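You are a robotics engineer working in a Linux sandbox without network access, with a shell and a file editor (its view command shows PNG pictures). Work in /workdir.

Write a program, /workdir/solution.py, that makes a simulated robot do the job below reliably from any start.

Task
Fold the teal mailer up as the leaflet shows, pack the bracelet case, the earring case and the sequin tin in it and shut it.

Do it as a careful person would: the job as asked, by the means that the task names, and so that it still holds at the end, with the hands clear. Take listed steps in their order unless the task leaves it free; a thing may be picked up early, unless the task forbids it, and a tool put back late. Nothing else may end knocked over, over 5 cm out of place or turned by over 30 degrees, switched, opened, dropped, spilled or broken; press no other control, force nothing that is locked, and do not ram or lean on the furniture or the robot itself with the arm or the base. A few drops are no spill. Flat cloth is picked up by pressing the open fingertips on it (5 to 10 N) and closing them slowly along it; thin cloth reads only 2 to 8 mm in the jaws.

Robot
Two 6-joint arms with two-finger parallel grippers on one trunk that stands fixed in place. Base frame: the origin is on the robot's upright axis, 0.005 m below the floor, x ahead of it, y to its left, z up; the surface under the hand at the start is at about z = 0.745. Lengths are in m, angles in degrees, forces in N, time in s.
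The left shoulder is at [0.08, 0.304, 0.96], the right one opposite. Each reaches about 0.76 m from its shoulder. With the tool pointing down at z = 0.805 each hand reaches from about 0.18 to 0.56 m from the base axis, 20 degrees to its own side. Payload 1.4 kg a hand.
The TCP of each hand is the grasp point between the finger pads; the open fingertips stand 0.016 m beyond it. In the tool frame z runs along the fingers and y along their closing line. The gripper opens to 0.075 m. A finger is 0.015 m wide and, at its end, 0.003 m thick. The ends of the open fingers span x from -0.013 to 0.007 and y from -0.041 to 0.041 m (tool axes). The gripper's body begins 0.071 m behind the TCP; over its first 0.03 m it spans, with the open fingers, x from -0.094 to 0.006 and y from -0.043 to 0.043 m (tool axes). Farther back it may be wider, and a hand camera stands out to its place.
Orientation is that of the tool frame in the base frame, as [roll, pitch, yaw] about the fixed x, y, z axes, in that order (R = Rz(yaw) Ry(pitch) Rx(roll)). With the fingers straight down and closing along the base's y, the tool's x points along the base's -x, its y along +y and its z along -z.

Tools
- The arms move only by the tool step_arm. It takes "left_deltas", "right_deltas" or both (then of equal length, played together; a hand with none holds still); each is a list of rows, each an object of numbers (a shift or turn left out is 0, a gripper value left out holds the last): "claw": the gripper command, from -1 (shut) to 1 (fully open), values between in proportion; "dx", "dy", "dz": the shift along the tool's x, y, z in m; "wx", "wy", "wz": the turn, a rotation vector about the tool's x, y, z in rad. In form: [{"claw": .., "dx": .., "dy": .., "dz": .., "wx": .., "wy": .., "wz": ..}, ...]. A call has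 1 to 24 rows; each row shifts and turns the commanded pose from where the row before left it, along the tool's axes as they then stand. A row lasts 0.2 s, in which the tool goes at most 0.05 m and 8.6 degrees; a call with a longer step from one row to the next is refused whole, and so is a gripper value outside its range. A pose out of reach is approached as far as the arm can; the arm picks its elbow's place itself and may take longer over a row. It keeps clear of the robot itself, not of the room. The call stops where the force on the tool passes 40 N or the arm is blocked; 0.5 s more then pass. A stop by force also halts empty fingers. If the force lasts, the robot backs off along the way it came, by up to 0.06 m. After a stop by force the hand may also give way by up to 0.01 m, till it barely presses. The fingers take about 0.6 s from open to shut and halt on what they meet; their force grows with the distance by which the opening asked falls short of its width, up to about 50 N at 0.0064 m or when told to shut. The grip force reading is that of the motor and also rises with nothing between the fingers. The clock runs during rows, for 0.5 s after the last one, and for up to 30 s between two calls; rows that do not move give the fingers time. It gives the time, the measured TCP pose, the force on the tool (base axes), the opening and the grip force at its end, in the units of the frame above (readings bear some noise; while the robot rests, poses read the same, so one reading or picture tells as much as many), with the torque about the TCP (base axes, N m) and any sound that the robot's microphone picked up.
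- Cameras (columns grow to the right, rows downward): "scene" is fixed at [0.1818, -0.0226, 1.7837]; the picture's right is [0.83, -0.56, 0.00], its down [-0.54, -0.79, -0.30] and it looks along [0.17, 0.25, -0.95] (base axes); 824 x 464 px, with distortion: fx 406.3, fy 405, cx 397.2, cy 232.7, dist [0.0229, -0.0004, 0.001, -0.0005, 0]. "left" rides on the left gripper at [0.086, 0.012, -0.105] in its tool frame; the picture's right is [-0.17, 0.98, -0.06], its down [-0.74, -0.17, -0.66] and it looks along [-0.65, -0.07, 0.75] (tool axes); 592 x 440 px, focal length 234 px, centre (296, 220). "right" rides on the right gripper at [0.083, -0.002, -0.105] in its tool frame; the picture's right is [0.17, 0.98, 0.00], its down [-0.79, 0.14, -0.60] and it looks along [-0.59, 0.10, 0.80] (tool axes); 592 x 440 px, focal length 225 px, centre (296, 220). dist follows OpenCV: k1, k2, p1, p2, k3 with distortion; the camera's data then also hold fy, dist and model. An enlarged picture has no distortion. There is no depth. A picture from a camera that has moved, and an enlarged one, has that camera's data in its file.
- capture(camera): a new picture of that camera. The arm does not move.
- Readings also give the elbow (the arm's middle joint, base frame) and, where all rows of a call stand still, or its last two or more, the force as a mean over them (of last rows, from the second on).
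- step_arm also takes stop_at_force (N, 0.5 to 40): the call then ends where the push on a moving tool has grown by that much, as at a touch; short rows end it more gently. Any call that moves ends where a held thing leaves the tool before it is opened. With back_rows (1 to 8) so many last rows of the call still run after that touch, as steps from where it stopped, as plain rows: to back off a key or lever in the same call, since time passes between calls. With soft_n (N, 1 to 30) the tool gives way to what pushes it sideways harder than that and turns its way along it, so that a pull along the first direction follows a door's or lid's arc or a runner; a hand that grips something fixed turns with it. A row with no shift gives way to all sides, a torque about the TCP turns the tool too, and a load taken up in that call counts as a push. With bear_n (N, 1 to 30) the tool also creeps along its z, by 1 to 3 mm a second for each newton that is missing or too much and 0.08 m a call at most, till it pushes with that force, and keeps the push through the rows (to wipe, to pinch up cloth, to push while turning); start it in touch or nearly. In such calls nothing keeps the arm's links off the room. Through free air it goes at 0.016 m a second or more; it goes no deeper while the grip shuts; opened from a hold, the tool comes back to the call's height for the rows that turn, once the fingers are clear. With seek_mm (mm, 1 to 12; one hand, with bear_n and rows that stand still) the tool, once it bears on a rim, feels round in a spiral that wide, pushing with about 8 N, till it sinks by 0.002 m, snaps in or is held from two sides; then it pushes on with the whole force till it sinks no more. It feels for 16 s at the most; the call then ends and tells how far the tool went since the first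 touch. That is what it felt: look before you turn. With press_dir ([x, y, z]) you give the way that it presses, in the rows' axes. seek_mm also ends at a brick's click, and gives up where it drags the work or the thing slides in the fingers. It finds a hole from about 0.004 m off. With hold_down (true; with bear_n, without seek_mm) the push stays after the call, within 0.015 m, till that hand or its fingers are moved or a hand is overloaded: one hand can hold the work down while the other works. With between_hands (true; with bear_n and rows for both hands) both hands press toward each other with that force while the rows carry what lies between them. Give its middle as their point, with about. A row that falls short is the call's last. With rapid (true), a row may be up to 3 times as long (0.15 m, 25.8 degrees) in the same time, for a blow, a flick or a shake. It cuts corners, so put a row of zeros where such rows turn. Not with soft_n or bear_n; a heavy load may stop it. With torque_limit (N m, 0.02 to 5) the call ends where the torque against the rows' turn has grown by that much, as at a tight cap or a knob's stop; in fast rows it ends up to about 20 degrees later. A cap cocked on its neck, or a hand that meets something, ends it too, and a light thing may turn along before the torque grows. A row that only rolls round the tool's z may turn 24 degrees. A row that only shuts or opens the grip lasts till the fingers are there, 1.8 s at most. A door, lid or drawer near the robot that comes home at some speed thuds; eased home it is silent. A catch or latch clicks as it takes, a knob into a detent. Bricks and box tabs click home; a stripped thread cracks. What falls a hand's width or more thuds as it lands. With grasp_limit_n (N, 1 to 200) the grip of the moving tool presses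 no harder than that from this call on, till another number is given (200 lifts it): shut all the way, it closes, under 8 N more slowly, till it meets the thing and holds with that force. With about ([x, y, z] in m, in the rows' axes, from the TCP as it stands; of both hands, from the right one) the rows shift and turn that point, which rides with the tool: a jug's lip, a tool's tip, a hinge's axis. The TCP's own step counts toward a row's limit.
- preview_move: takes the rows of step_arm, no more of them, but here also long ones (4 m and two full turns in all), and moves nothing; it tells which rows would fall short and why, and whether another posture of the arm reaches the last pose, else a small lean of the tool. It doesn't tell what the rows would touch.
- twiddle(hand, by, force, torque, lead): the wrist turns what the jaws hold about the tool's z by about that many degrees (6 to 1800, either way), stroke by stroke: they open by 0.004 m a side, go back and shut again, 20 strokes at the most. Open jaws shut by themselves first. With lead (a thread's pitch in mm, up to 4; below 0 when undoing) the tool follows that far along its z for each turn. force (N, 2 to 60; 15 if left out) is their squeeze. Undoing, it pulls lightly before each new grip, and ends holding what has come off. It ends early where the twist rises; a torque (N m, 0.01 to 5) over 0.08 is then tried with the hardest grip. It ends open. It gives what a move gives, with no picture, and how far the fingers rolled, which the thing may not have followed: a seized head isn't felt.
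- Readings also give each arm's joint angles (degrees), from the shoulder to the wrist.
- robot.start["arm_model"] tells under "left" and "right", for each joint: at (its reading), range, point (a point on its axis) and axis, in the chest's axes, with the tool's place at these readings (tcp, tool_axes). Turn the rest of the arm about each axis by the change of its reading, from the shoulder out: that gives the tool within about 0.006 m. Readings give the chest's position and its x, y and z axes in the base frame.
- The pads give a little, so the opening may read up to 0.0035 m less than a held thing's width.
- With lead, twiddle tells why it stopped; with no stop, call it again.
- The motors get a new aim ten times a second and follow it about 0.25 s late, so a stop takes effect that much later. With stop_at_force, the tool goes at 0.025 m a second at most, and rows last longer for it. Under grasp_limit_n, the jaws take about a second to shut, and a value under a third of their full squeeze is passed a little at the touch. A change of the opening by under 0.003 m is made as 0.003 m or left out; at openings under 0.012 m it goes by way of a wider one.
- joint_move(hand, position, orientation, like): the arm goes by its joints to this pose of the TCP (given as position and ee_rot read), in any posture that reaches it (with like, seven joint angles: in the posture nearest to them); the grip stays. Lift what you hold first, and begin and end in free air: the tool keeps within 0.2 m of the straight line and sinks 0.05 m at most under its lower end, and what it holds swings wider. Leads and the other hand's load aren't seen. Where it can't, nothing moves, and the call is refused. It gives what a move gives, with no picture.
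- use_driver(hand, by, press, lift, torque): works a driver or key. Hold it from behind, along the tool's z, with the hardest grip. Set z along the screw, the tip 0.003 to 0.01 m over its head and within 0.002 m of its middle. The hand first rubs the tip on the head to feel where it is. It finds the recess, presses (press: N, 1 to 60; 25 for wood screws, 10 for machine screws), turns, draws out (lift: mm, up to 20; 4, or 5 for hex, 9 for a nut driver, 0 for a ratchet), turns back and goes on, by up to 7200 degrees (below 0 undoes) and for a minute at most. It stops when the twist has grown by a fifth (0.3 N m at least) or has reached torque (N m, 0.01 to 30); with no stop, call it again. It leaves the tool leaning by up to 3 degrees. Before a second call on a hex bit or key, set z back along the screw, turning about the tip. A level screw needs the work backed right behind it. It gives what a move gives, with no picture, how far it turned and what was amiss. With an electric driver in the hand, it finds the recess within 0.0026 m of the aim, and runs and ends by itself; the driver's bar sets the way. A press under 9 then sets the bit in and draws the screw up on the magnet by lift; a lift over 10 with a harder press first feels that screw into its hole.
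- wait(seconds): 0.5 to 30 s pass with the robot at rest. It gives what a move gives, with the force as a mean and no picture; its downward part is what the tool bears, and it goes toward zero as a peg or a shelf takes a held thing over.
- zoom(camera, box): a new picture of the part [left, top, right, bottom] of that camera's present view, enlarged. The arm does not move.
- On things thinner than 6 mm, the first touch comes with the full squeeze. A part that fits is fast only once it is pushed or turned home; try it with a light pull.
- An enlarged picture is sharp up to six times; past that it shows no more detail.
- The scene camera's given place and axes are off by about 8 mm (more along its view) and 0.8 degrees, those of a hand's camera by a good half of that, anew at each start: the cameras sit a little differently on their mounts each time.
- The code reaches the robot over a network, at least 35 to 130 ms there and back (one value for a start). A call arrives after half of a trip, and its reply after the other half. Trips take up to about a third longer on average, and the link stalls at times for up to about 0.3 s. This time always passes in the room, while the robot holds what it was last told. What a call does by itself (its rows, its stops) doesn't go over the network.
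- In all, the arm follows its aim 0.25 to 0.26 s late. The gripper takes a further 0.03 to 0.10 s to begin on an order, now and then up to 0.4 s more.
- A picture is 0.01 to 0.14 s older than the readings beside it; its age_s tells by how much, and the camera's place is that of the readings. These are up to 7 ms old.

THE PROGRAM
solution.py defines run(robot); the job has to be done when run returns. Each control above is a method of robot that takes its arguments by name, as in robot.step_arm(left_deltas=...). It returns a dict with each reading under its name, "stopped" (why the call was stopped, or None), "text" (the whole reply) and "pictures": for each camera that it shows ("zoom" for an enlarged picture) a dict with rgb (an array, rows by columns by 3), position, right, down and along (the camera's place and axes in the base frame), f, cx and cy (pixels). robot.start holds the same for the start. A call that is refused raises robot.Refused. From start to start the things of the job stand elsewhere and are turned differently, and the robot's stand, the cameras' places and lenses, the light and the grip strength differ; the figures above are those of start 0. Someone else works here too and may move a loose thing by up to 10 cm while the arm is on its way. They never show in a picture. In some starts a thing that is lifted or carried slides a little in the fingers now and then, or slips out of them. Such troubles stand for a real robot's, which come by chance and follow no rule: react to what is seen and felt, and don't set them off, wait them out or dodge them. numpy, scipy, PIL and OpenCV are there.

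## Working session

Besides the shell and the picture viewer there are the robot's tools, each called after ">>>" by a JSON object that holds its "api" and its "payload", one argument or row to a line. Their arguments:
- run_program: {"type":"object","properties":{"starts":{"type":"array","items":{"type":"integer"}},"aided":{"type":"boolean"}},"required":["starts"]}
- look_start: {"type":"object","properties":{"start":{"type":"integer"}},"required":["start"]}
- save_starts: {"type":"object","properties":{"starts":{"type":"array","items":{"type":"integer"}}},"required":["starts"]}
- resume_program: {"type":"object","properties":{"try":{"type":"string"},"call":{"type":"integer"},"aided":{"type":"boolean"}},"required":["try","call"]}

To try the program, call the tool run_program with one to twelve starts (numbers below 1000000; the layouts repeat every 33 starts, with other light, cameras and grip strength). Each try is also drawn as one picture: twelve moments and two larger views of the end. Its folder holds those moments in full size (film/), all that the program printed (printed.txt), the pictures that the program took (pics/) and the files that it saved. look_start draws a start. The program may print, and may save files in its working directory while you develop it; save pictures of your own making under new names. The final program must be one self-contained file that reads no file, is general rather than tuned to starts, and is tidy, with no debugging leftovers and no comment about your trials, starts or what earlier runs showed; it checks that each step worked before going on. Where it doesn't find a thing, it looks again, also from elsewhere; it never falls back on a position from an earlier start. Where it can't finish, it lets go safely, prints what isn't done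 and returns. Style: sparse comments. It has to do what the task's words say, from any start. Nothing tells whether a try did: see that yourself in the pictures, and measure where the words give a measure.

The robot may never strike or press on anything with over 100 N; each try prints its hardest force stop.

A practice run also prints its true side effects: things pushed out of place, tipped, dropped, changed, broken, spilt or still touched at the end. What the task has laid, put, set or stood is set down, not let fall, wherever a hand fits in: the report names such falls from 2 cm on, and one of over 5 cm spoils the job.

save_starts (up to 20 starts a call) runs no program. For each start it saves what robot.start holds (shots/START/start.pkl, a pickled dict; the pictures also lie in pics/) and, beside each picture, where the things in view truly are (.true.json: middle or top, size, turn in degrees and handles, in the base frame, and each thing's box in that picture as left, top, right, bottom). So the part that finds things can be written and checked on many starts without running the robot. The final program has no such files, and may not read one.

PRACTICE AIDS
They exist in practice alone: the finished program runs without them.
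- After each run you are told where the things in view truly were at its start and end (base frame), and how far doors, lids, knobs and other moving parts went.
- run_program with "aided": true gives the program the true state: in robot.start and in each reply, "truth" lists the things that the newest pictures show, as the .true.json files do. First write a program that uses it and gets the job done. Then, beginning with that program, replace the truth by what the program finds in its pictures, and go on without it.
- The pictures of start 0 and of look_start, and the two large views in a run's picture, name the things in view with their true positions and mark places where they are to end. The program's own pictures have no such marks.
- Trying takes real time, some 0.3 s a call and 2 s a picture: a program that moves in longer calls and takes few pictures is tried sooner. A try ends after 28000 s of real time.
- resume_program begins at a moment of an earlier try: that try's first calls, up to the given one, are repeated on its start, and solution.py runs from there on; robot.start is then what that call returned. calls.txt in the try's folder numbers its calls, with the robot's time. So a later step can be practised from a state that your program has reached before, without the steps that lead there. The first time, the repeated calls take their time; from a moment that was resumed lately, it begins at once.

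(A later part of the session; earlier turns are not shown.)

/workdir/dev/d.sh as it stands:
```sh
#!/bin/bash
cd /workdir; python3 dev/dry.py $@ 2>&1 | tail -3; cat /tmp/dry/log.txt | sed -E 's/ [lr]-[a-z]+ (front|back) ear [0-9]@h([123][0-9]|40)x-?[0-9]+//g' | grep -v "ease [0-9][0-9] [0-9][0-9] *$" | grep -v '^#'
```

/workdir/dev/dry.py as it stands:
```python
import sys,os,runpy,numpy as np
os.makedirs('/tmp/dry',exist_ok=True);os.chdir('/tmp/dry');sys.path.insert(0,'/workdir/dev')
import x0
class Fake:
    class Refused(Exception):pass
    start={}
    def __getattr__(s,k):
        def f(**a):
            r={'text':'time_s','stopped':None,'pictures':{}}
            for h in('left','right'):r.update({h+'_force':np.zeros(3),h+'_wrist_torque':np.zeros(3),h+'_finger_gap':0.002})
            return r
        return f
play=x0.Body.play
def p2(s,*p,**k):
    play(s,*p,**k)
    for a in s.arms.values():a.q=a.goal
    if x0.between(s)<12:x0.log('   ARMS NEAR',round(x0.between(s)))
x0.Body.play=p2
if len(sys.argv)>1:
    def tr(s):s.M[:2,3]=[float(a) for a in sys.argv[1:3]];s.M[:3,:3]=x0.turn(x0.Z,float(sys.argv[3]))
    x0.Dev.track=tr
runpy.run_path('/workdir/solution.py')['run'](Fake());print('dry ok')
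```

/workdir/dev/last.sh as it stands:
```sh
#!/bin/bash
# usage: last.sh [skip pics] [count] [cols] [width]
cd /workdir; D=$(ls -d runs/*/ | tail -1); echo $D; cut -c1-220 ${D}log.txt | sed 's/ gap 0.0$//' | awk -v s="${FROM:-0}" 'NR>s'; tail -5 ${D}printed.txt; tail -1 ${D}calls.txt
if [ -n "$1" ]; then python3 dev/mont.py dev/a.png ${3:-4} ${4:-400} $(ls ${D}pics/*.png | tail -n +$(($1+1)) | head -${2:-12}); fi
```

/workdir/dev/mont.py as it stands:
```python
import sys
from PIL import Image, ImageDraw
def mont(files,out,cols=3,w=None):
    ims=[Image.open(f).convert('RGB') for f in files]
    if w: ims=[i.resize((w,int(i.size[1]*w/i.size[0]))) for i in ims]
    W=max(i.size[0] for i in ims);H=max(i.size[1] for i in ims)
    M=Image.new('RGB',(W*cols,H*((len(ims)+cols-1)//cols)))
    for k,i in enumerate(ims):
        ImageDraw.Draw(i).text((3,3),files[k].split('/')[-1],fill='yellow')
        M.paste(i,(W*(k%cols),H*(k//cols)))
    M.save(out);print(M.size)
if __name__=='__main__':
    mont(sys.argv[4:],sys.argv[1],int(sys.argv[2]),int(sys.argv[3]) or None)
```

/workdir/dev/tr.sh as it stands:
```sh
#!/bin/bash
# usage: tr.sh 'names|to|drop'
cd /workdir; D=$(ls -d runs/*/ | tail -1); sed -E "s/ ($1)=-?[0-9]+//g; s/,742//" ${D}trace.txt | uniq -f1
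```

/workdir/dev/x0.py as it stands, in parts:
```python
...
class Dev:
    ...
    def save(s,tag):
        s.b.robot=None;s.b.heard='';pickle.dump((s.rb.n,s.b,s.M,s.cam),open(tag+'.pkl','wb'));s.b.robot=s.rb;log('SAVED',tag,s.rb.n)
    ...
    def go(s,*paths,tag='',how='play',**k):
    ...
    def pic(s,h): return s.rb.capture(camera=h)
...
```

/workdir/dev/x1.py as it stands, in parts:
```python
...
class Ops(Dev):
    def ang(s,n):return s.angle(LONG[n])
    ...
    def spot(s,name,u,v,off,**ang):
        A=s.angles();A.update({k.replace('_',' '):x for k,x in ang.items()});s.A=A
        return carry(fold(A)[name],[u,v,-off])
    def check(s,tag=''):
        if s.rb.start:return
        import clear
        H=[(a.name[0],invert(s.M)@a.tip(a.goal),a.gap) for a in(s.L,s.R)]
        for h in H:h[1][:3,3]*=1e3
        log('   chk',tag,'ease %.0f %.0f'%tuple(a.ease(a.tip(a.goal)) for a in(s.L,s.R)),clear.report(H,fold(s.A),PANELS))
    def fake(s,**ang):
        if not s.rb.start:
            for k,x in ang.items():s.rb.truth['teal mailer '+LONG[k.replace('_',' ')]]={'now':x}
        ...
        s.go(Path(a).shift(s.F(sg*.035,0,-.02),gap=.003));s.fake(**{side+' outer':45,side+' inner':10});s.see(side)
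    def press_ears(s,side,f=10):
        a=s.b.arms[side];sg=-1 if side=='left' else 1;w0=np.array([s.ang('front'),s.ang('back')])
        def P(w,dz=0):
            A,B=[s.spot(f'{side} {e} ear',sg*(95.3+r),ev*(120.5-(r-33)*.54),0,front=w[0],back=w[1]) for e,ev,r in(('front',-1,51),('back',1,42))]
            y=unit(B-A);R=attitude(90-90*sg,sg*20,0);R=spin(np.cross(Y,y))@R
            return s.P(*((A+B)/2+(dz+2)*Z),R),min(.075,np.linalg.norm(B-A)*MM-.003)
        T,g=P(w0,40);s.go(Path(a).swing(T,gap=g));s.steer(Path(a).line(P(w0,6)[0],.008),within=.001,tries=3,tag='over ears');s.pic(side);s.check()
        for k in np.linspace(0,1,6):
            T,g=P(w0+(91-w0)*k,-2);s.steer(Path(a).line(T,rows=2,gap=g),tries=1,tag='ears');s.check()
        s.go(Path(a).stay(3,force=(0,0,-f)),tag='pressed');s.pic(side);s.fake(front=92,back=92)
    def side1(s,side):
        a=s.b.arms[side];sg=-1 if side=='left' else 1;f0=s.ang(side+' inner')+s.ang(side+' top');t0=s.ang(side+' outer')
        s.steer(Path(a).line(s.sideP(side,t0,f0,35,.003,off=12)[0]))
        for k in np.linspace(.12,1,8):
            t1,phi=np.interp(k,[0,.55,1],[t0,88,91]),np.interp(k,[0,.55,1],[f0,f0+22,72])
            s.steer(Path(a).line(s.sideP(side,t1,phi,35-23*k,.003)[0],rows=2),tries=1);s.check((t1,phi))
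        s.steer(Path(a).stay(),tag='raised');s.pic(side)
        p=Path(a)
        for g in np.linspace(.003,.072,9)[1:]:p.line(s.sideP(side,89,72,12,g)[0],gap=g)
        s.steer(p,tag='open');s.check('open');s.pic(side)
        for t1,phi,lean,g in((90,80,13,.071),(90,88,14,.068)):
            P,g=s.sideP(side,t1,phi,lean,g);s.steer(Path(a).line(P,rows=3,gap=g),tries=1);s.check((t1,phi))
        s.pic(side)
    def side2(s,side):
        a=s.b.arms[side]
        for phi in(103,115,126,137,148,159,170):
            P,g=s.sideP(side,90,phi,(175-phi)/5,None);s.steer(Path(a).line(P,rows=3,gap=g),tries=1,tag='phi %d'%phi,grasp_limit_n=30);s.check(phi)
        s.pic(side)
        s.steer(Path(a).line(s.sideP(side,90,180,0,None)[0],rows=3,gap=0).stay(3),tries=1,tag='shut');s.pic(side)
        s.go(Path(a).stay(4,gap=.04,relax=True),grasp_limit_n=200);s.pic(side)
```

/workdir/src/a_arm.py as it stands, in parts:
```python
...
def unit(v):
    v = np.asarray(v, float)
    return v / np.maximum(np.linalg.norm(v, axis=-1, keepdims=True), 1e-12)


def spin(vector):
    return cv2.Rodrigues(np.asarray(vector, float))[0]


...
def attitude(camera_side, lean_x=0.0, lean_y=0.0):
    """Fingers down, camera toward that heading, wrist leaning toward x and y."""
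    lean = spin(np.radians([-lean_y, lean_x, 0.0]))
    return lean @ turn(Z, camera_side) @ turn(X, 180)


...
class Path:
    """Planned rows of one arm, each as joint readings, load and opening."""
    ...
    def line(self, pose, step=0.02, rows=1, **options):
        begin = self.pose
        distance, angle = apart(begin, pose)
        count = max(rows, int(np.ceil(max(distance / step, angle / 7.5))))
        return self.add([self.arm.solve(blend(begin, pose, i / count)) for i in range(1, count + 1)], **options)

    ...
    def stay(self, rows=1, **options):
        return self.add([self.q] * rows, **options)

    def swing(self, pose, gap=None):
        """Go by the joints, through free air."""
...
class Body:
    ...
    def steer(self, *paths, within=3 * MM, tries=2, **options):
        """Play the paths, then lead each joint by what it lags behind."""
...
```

View /workdir/dev/a.png

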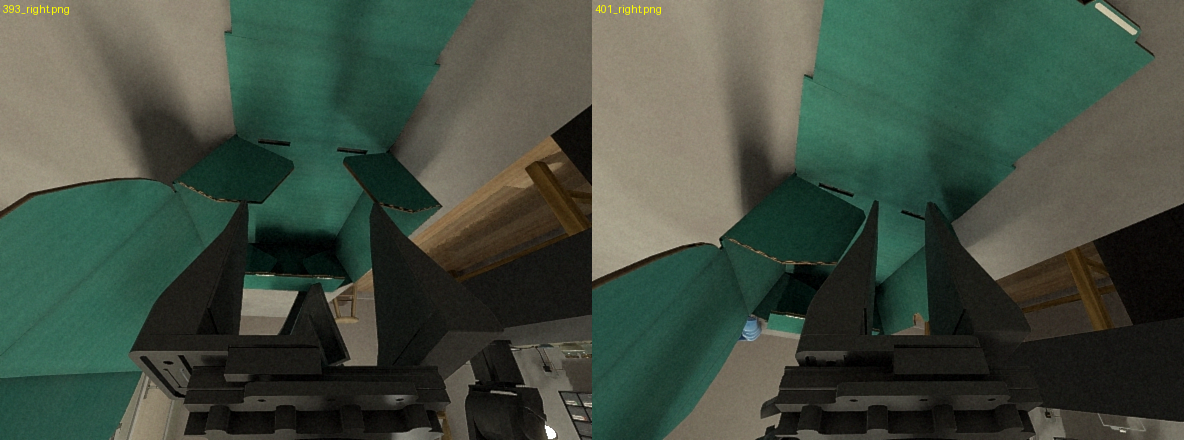

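```bash
cd /workdir
python3 - <<'EOF'
s=open('dev/x1.py').read()
i=s.index("    def press_ears(s");j=s.index("    def side1(s")
s=s[:i]+'''    def press_ears(s,side,f=8,r=40,lean=-8):
        a=s.b.arms[side];sg=-1 if side=='left' else 1;f0,b0=s.ang('front'),s.ang('back');e0={n:s.ang(n) for n in(side+' front ear',side+' back ear')}
        def P(wf,wb,dz=0,up=0):
            A,B=[s.spot(f'{side} {e} ear',sg*(95.3+r),ev*(120.5-(r-33)*.54),0,front=wf,back=wb,**e0) for e,ev in(('front',-1),('back',1))]
            B=B+up*Z;y=unit(B-A);g=min(75,np.linalg.norm(B-A)-9);R=spin(np.cross(Y,y))@attitude(90-90*sg,sg*lean,0)
            return s.P(*(A+y*(g+9)/2+dz*Z-R@[-20,0,-21]),R),g*MM
        T,g=P(f0,b0,45,10);s.go(Path(a).swing(T,gap=g));s.steer(Path(a).line(P(f0,b0,6,10)[0],.008),within=.001,tries=3,tag='over ears');s.pic(side);s.check()
        W=[(w,b0,-3,12) for w in np.linspace(f0,88,5)]+[(88+3*k,b0+(92-b0)*k,-3,0) for k in np.linspace(0,1,6)]
        for w in W:
            T,g=P(*w);s.steer(Path(a).line(T,rows=3,gap=g),tries=1,tag='ears');s.check()
        s.go(Path(a).stay(3,force=(0,0,-f/2)),tag='pressed');s.pic(side);s.fake(front=92,back=92)
'''+s[j:]
s=s.replace("for phi in(103,115,126,137,148,159,170):\n","for phi in(103,115,126,137,148,159,170):\n            if s.b.reply[side+'_force'][2]>22:return\n")
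open('dev/x1.py','w').write(s)
EOF
cat > solution.py <<'EOF'
import sys;sys.path.insert(0,'/workdir/dev')
from x1 import *
def run(robot):
    d=Ops(robot,'044_start12/side1.pkl');L,R,F=d.L,d.R,d.F
    d.fake(front=61,tuck=17,left_inner=70,left_top=9,left_outer=90,right_inner=11,back=58,lid=5,right_back_ear=83,right_front_ear=76,left_back_ear=90,left_front_ear=90)
    d.press_ears('right');d.save('pressed')
    d.side2('left');d.save('side2')
EOF
dev/d.sh
```

```text
dry ok
   chk  ease 42 17 l-lid 0@h62x-95 l-tuck 3@h80x-95 l-left wing 3@h62x-95 r-lid 7@h160x-38 r-tuck 0@h164x-30 r-right wing 5@h105x4
SAVED pressed 352
   chk 103 ease 41 17 l-lid 2@h62x-95 l-left wing 4@h62x-95 r-lid 7@h160x-38 r-tuck 0@h164x-30 r-right wing 5@h105x4
   chk 115 ease 41 17 l-lid 3@h62x-95 l-left wing 5@h62x-95 r-lid 7@h160x-38 r-tuck 0@h164x-30 r-right wing 5@h105x4
   chk 126 ease 41 17 l-lid 4@h62x-95 l-left wing 6@h62x-95 r-lid 7@h160x-38 r-tuck 0@h164x-30 r-right wing 5@h105x4
   chk 137 ease 41 17 l-lid 5@h62x-95 l-left wing 6@h62x-95 r-lid 7@h160x-38 r-tuck 0@h164x-30 r-right wing 5@h105x4
   chk 148 ease 41 17 l-lid 6@h62x-95 l-left wing 7@h62x-95 r-lid 7@h160x-38 r-tuck 0@h164x-30 r-right wing 5@h105x4
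   chk 159 ease 42 17 l-lid 7@h62x-95 l-left wing 7@h62x-95 l-left outer 4@h48x8 l-left top 4@h48x8 r-lid 7@h160x-38 r-tuck 0@h164x-30 r-right wing 5@h105x4
   chk 170 ease 42 17 l-lid 7@h62x-95 l-left front ear 6@h48x8 l-left outer 3@h51x8 l-left top 3@h51x8 r-lid 7@h160x-38 r-tuck 0@h164x-30 r-right wing 5@h105x4
SAVED side2 364
```

```bash
cd /workdir && python3 - <<'EOF'
s=open('dev/x1.py').read()
s=s.replace("**e0) for e,ev in(('front',-1),('back',1))]","**e0) for e,ev,r in(('front',-1,46),('back',1,36))]").replace("f=8,r=40,lean=-8","f=8,lean=-5")
open('dev/x1.py','w').write(s)
EOF
dev/d.sh | head -3
```

```text
dry ok
   chk  ease 42 32 l-lid 0@h62x-95 l-tuck 3@h80x-95 l-left wing 3@h62x-95 r-tuck 2@h195x-30
SAVED pressed 352
```

>>> {"api": "resume_program", "payload": {
  "try": "044_start12",
  "call": 336,
  "aided": true
}}

```text
start 12: the program ran to its end; ended at 490 s after 32 calls; force stops 0; side effects: mailer left side is still touched; mailer left inner is still touched; picture: runs/045_start12/film.png
truly, at the start (base frame, m): teal mailer middle [0.4, 0.095, 0.742], turned -98.0 degrees; bracelet case middle [0.498, -0.207, 0.758], turned 96.0 degrees; teal mailer inside top [0.404, 0.094, 0.744], turned -98.0 degrees; earring case middle [0.388, -0.193, 0.758], turned 134.0 degrees; sequin tin middle [0.317, -0.218, 0.758], turned -92.0 degrees; teal mailer front wall middle [0.308, 0.107, 0.742], turned to 0.0 degrees (shut 90.0, open 0.0); teal mailer left front ear middle [0.326, 0.228, 0.742], turned to -0.0 degrees (shut 90.0, open 0.0); teal mailer right front ear middle [0.293, -0.014, 0.742], turned to -0.0 degrees (shut 90.0, open 0.0); teal mailer left outer wall middle [0.418, 0.223, 0.742], turned to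 0.0 degrees (shut 90.0, open 0.0); teal mailer right outer wall middle [0.383, -0.034, 0.742], turned to 0.0 degrees (shut 90.0, open 0.0); teal mailer back wall middle [0.492, 0.082, 0.742], turned to -0.0 degrees (shut 90.0, open 0.0); teal mailer left wall top middle [0.422, 0.258, 0.742], turned to 0.0 degrees (shut 90.0, open 0.0); teal mailer right wall top middle [0.378, -0.069, 0.742], turned to 0.0 degrees (shut 90.0, open 0.0); teal mailer right inner wall middle [0.373, -0.103, 0.742], turned to 0.0 degrees (shut 90.0, open 0.0); order board middle [0.418, -0.208, 0.745], turned -89.0 degrees; teal mailer left inner wall middle [0.427, 0.292, 0.742], turned to 0.0 degrees (shut 90.0, open 0.0)
truly, at the end (base frame, m): teal mailer middle [0.397, 0.129, 0.742], turned -92.0 degrees; bracelet case middle [0.498, -0.207, 0.758], turned 96.0 degrees; teal mailer inside top [0.401, 0.128, 0.744], turned -92.0 degrees; earring case middle [0.388, -0.193, 0.758], turned 134.0 degrees; teal mailer left front ear middle [0.361, 0.225, 0.776], turned to 89.4 degrees (shut 90.0, open 0.0); teal mailer left inner wall middle [0.4, 0.207, 0.784], turned to 111.1 degrees (shut 90.0, open 0.0); teal mailer left outer wall middle [0.401, 0.227, 0.774], turned to 89.1 degrees (shut 90.0, open 0.0); teal mailer right back ear middle [0.434, 0.029, 0.776], turned to 83.4 degrees (shut 90.0, open 0.0); teal mailer left wall top middle [0.401, 0.226, 0.808], turned to 37.9 degrees (shut 90.0, open 0.0); teal mailer right outer wall middle [0.393, -0.001, 0.742], turned to 0.0 degrees (shut 90.0, open 0.0); teal mailer right wall top middle [0.392, -0.036, 0.742], turned to 0.4 degrees (shut 90.0, open 0.0); teal mailer right front ear middle [0.354, 0.028, 0.776], turned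 to 75.9 degrees (shut 90.0, open 0.0); teal mailer right inner wall middle [0.391, -0.07, 0.748], turned to 10.9 degrees (shut 90.0, open 0.0); teal mailer front wall middle [0.331, 0.131, 0.773], turned to 80.5 degrees (shut 90.0, open 0.0); teal mailer right lid wing middle [0.477, 0.016, 0.864], turned to 0.1 degrees (shut 90.0, open 0.0); teal mailer back wall middle [0.464, 0.126, 0.773], turned to 80.4 degrees (shut 90.0, open 0.0)
truly, parts that move: teal mailer front wall turns from 90 (shut) to 0 (open) degrees: 0 at the start, 0 to 92.2 on the way, 80.5 at the end; teal mailer left front ear turns from 90 (shut) to 0 (open) degrees: -0 at the start, -6.3 to 146.4 on the way, 89.4 at the end; teal mailer right front ear turns from 90 (shut) to 0 (open) degrees: -0 at the start, -0.9 to 149.5 on the way, 75.9 at the end; teal mailer left outer wall turns from 90 (shut) to 0 (open) degrees: 0 at the start, 0 to 98.5 on the way, 89.1 at the end; teal mailer right outer wall turns from 90 (shut) to 0 (open) degrees: 0 at the start, 0 to 2.5 on the way, 0 at the end; teal mailer back wall turns from 90 (shut) to 0 (open) degrees: -0 at the start, -0 to 83 on the way, 80.4 at the end; teal mailer left wall top turns from 90 (shut) to 0 (open) degrees: 0 at the start, -1.8 to 54.3 on the way, 37.9 at the end; teal mailer right wall top turns from 90 (shut) to 0 (open) degrees: 0 at the start, 0 to 0.4 on the way, 0.4 at the end
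```

```bash
cd /workdir && dev/last.sh | grep -v '^  #[0-9]* [0-9]'; dev/tr.sh 'Ri|L|T|Lw|Rw';  python3 dev/mont.py dev/a.png 3 530 $(ls $(ls -d runs/*/ | tail -1)pics/*.png | tail -5)
```

```text
runs/045_start12/
#340 over ears r at125,-3,58 err1,-0,-2 F3,-2,0 g 75.0 0.1
#342 ears r at125,-3,50 err3,3,5 F-5,6,3 g 74.8 0.1
#343 ears r at125,5,49 err-0,2,4 F5,-4,4 g 74.8 0.1
#344 ears r at125,14,48 err-3,1,4 F1,-0,1 g 74.8 0.1
#345 ears r at125,21,47 err-2,0,4 F-4,3,3 g 74.8 0.0
#346 ears r at124,29,45 err-3,-1,4 F-3,4,5 g 74.8 0.1
#347 ears r at125,27,39 err3,4,5 F6,-6,5 g 75.0 0.1
#348 ears r at124,24,38 err2,13,4 F-2,4,6 g 65.0 0.7
#349 ears r at124,20,38 err0,5,6 F-1,3,8 g 56.2 0.9
#350 ears r at124,17,36 err-2,-2,6 F-2,1,11 g 48.0 0.0
#351 ears r at124,14,34 err-5,-3,5 F6,-4,10 g 39.2 0.5
#352 ears r at124,10,32 err-4,3,7 F-0,-3,14 g 32.0 0.1
#353 pressed r at124,10,32 err-4,2,6 F0,-3,18 g 32.0 0.0
SAVED pressed 354
#355 phi 103 l at-75,-22,53 err-9,-2,-6 F0,2,4 g 54.0 0.1
#356 phi 115 l at-76,-22,45 err-2,-4,-5 F-1,1,2 g 50.0 0.7
#357 phi 126 l at-78,-22,37 err-1,-0,-1 F-1,-1,3 g 47.4 0.0
#358 phi 137 l at-80,-22,31 err-1,0,3 F-1,-4,3 g 39.8 1.6
  #359 !! stopped in row 3 (left hand): the held thing left the tool; the commanded pose is now the measured one
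TROUBLE stopped in row 3 (left hand): the held thing left the tool; the commanded pose is now the measured one
#361 phi 148 l at-83,-22,33 err-0,0,-0 F-1,-1,0 g 33.8 4.7
#362 phi 159 l at-87,-22,21 err2,-0,10 F-2,-4,12 g 26.8 18.6
#363 phi 170 l at-91,-22,19 err3,0,10 F-3,-7,19 g 21.8 25.2
#365 shut l at-95,-22,17 err-0,3,2 F-0,-4,14 g 9.6 23.9
SAVED side2 368
368 489.5 s capture
#337 403,113 y-90 F=61 Lbe=105 Lfe=104 Li=72 Lo=97 Lt=9 Rbe=83 Rfe=76
#338 403,113 y-90 F=61 Lbe=104 Lfe=103 Li=73 Lo=97 Lt=9 Rbe=83 Rfe=76
#339 403,113 y-90 F=61 Lbe=104 Lfe=103 Li=73 Lo=96 Lt=9 Rbe=83 Rfe=76
#340 403,113 y-90 F=61 Lbe=104 Lfe=103 Li=74 Lo=96 Lt=9 Rbe=83 Rfe=76
#342 403,113 y-90 F=65 Lbe=103 Lfe=104 Li=74 Lo=96 Lt=9 Rbe=83 Rfe=73
#343 403,113 y-90 F=69 Lbe=103 Lfe=106 Li=75 Lo=96 Lt=9 Rbe=83 Rfe=78
#344 403,113 y-90 F=75 Lbe=102 Lfe=109 Li=76 Lo=95 Lt=9 Rbe=83 Rfe=82
#345 403,113 y-90 F=82 Lbe=101 Lfe=122 Li=78 Lo=94 Lt=10 Rbe=83 Rfe=80
#346 403,113 y-90 F=87 Lbe=98 Lfe=113 Li=81 Lo=91 Lt=10 Rbe=83 Rfe=82
#347 403,113 y-90 F=89 Lbe=97 Lfe=96 Li=82 Lo=91 Lt=10 Rbe=73 Rfe=76
#348 403,113 y-91 Lbe=91 Lfe=90 Li=83 Lo=90 Lt=10 Rbe=68 Rfe=76
#349 403,113 y-91 Lbe=91 Lfe=90 Li=84 Lo=90 Lt=10 Rbe=73 Rfe=76
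#350 403,113 y-91 Lbe=90 Lfe=90 Li=84 Lo=90 Lt=10 Rbe=79 Rfe=76
#351 403,113 y-91 Lbe=90 Lfe=90 Li=84 Lo=90 Lt=10 Rbe=86 Rfe=76
#352 403,113 y-91 Lbe=90 Lfe=90 Li=84 Lo=90 Lt=10 Rbe=90 Rfe=76
#353 403,113 y-91 Lbe=90 Lfe=90 Li=85 Lo=90 Lt=10 Rbe=90 Rfe=76
#355 403,113 y-91 Lbe=90 Lfe=89 Li=106 Lo=89 Lt=10 Rbe=90 Rfe=76
#356 403,113 y-91 F=78 Lbe=90 Lfe=90 Li=112 Lo=90 Lt=10 Rbe=90 Rfe=76
#357 403,113 y-91 F=77 Lbe=90 Lfe=90 Li=119 Lo=90 Lt=10 Rbe=90 Rfe=76
#358 403,113 y-91 F=77 Lbe=90 Lfe=90 Li=124 Lo=90 Lt=12 Rbe=90 Rfe=76
#359 403,113 y-91 F=78 Lbe=90 Lfe=90 Li=120 Lo=90 Lt=22 Rbe=87 Rfe=76
#360 403,113 y-91 F=78 Lbe=90 Lfe=90 Li=121 Lo=90 Lt=22 Rbe=87 Rfe=76
#361 403,113 y-91 F=78 Lbe=90 Lfe=90 Li=121 Lo=90 Lt=22 Rbe=86 Rfe=76
#362 403,112 y-91 Lbe=90 Lfe=90 Li=120 Lo=90 Lt=32 Rbe=88 Rfe=76
#363 403,112 y-91 Lbe=90 Lfe=90 Li=119 Lo=90 Lt=40 Rbe=88 Rfe=76
#364 403,112 y-91 Lbe=90 Lfe=90 Li=119 Lo=90 Lt=41 Rbe=88 Rfe=76
#365 403,112 y-91 Lbe=90 Lfe=90 Li=124 Lo=90 Lt=54 Rbe=88 Rfe=76
#367 397,129 y-92 F=80 Lbe=89 Lfe=89 Li=111 Lo=89 Lt=38 Rbe=83 Rfe=76
(1590, 786)
```

View /workdir/dev/a.png

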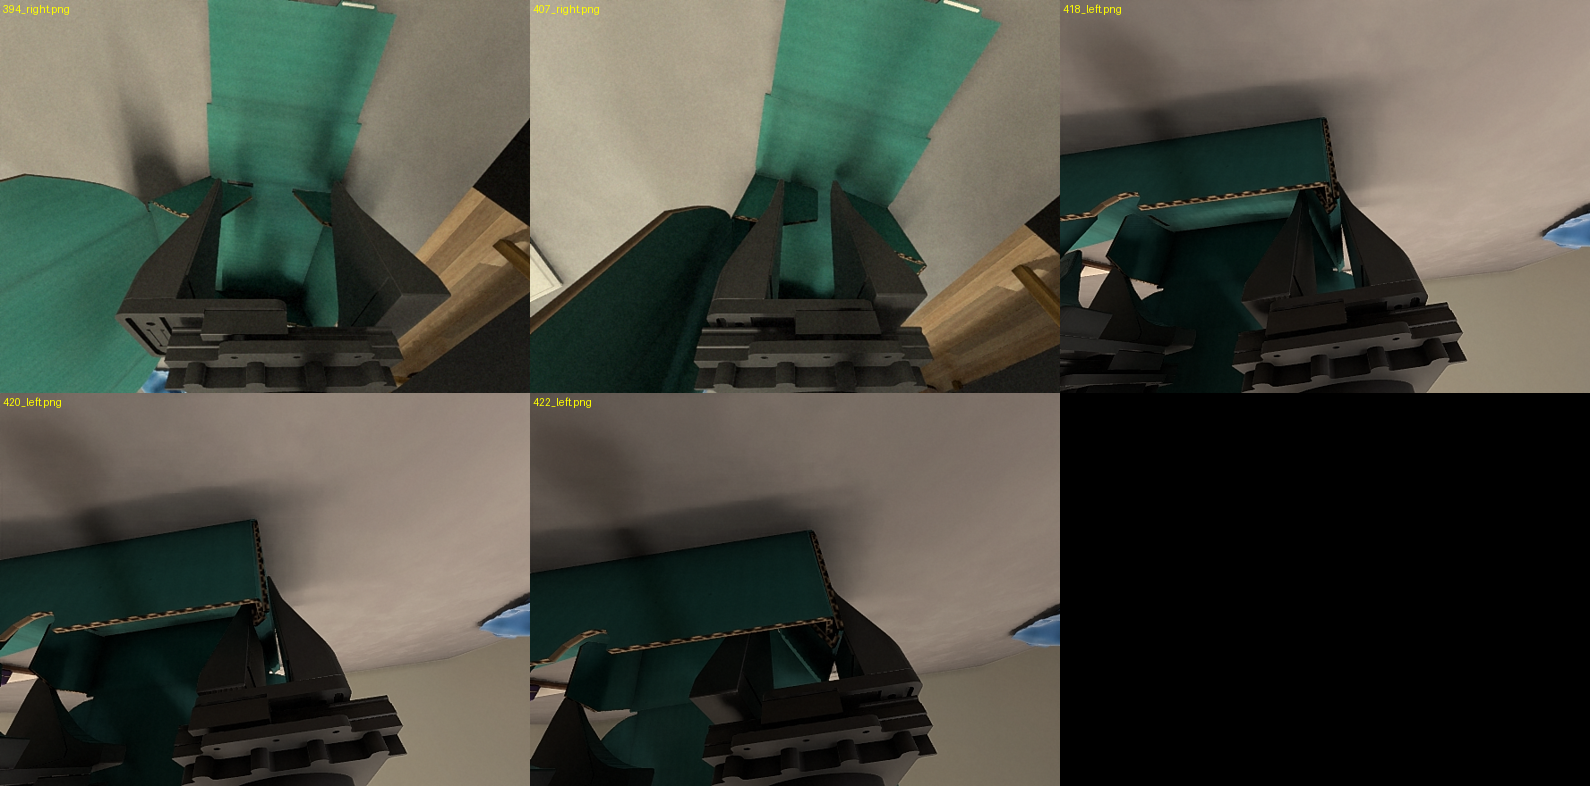

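```bash
cd /workdir; ls; ls dev src; wc -l dev/*.py src/*.py
```

```text
dev
pics
runs
shots
solution.py
src
start0
dev:
__pycache__
a.png
an2.py
an3.py
an4.py
an5.py
an6.py
an7.py
an8.py
b.png
cal.pkl
clear.py
d.sh
devkit.py
dry.py
e1.py
e2.py
e3.py
e4.py
f1.py
f2.py
f3.py
f4.py
geo.py
kin.py
last.sh
lib0.py
lib1.py
m0.png
m1.png
m2.png
mont.py
off.py
rect.png
rect.py
s_move.py
summ.py
top.py
tr.sh
vis.py
x0.py
x1.py

src:
a_arm.py
b_model.py
   18 dev/an2.py
   21 dev/an3.py
   36 dev/an4.py
   21 dev/an5.py
   14 dev/an6.py
    8 dev/an7.py
   15 dev/an8.py
   53 dev/clear.py
   33 dev/devkit.py
   22 dev/dry.py
   34 dev/e1.py
   33 dev/e2.py
   17 dev/e3.py
   19 dev/e4.py
   11 dev/f1.py
   18 dev/f2.py
   11 dev/f3.py
   13 dev/f4.py
   18 dev/geo.py
   25 dev/kin.py
   33 dev/lib0.py
   25 dev/lib1.py
   13 dev/mont.py
   17 dev/off.py
   14 dev/rect.py
    8 dev/s_move.py
   17 dev/summ.py
   19 dev/top.py
   45 dev/vis.py
   87 dev/x0.py
  198 dev/x1.py
  323 src/a_arm.py
   48 src/b_model.py
 1287 total
```

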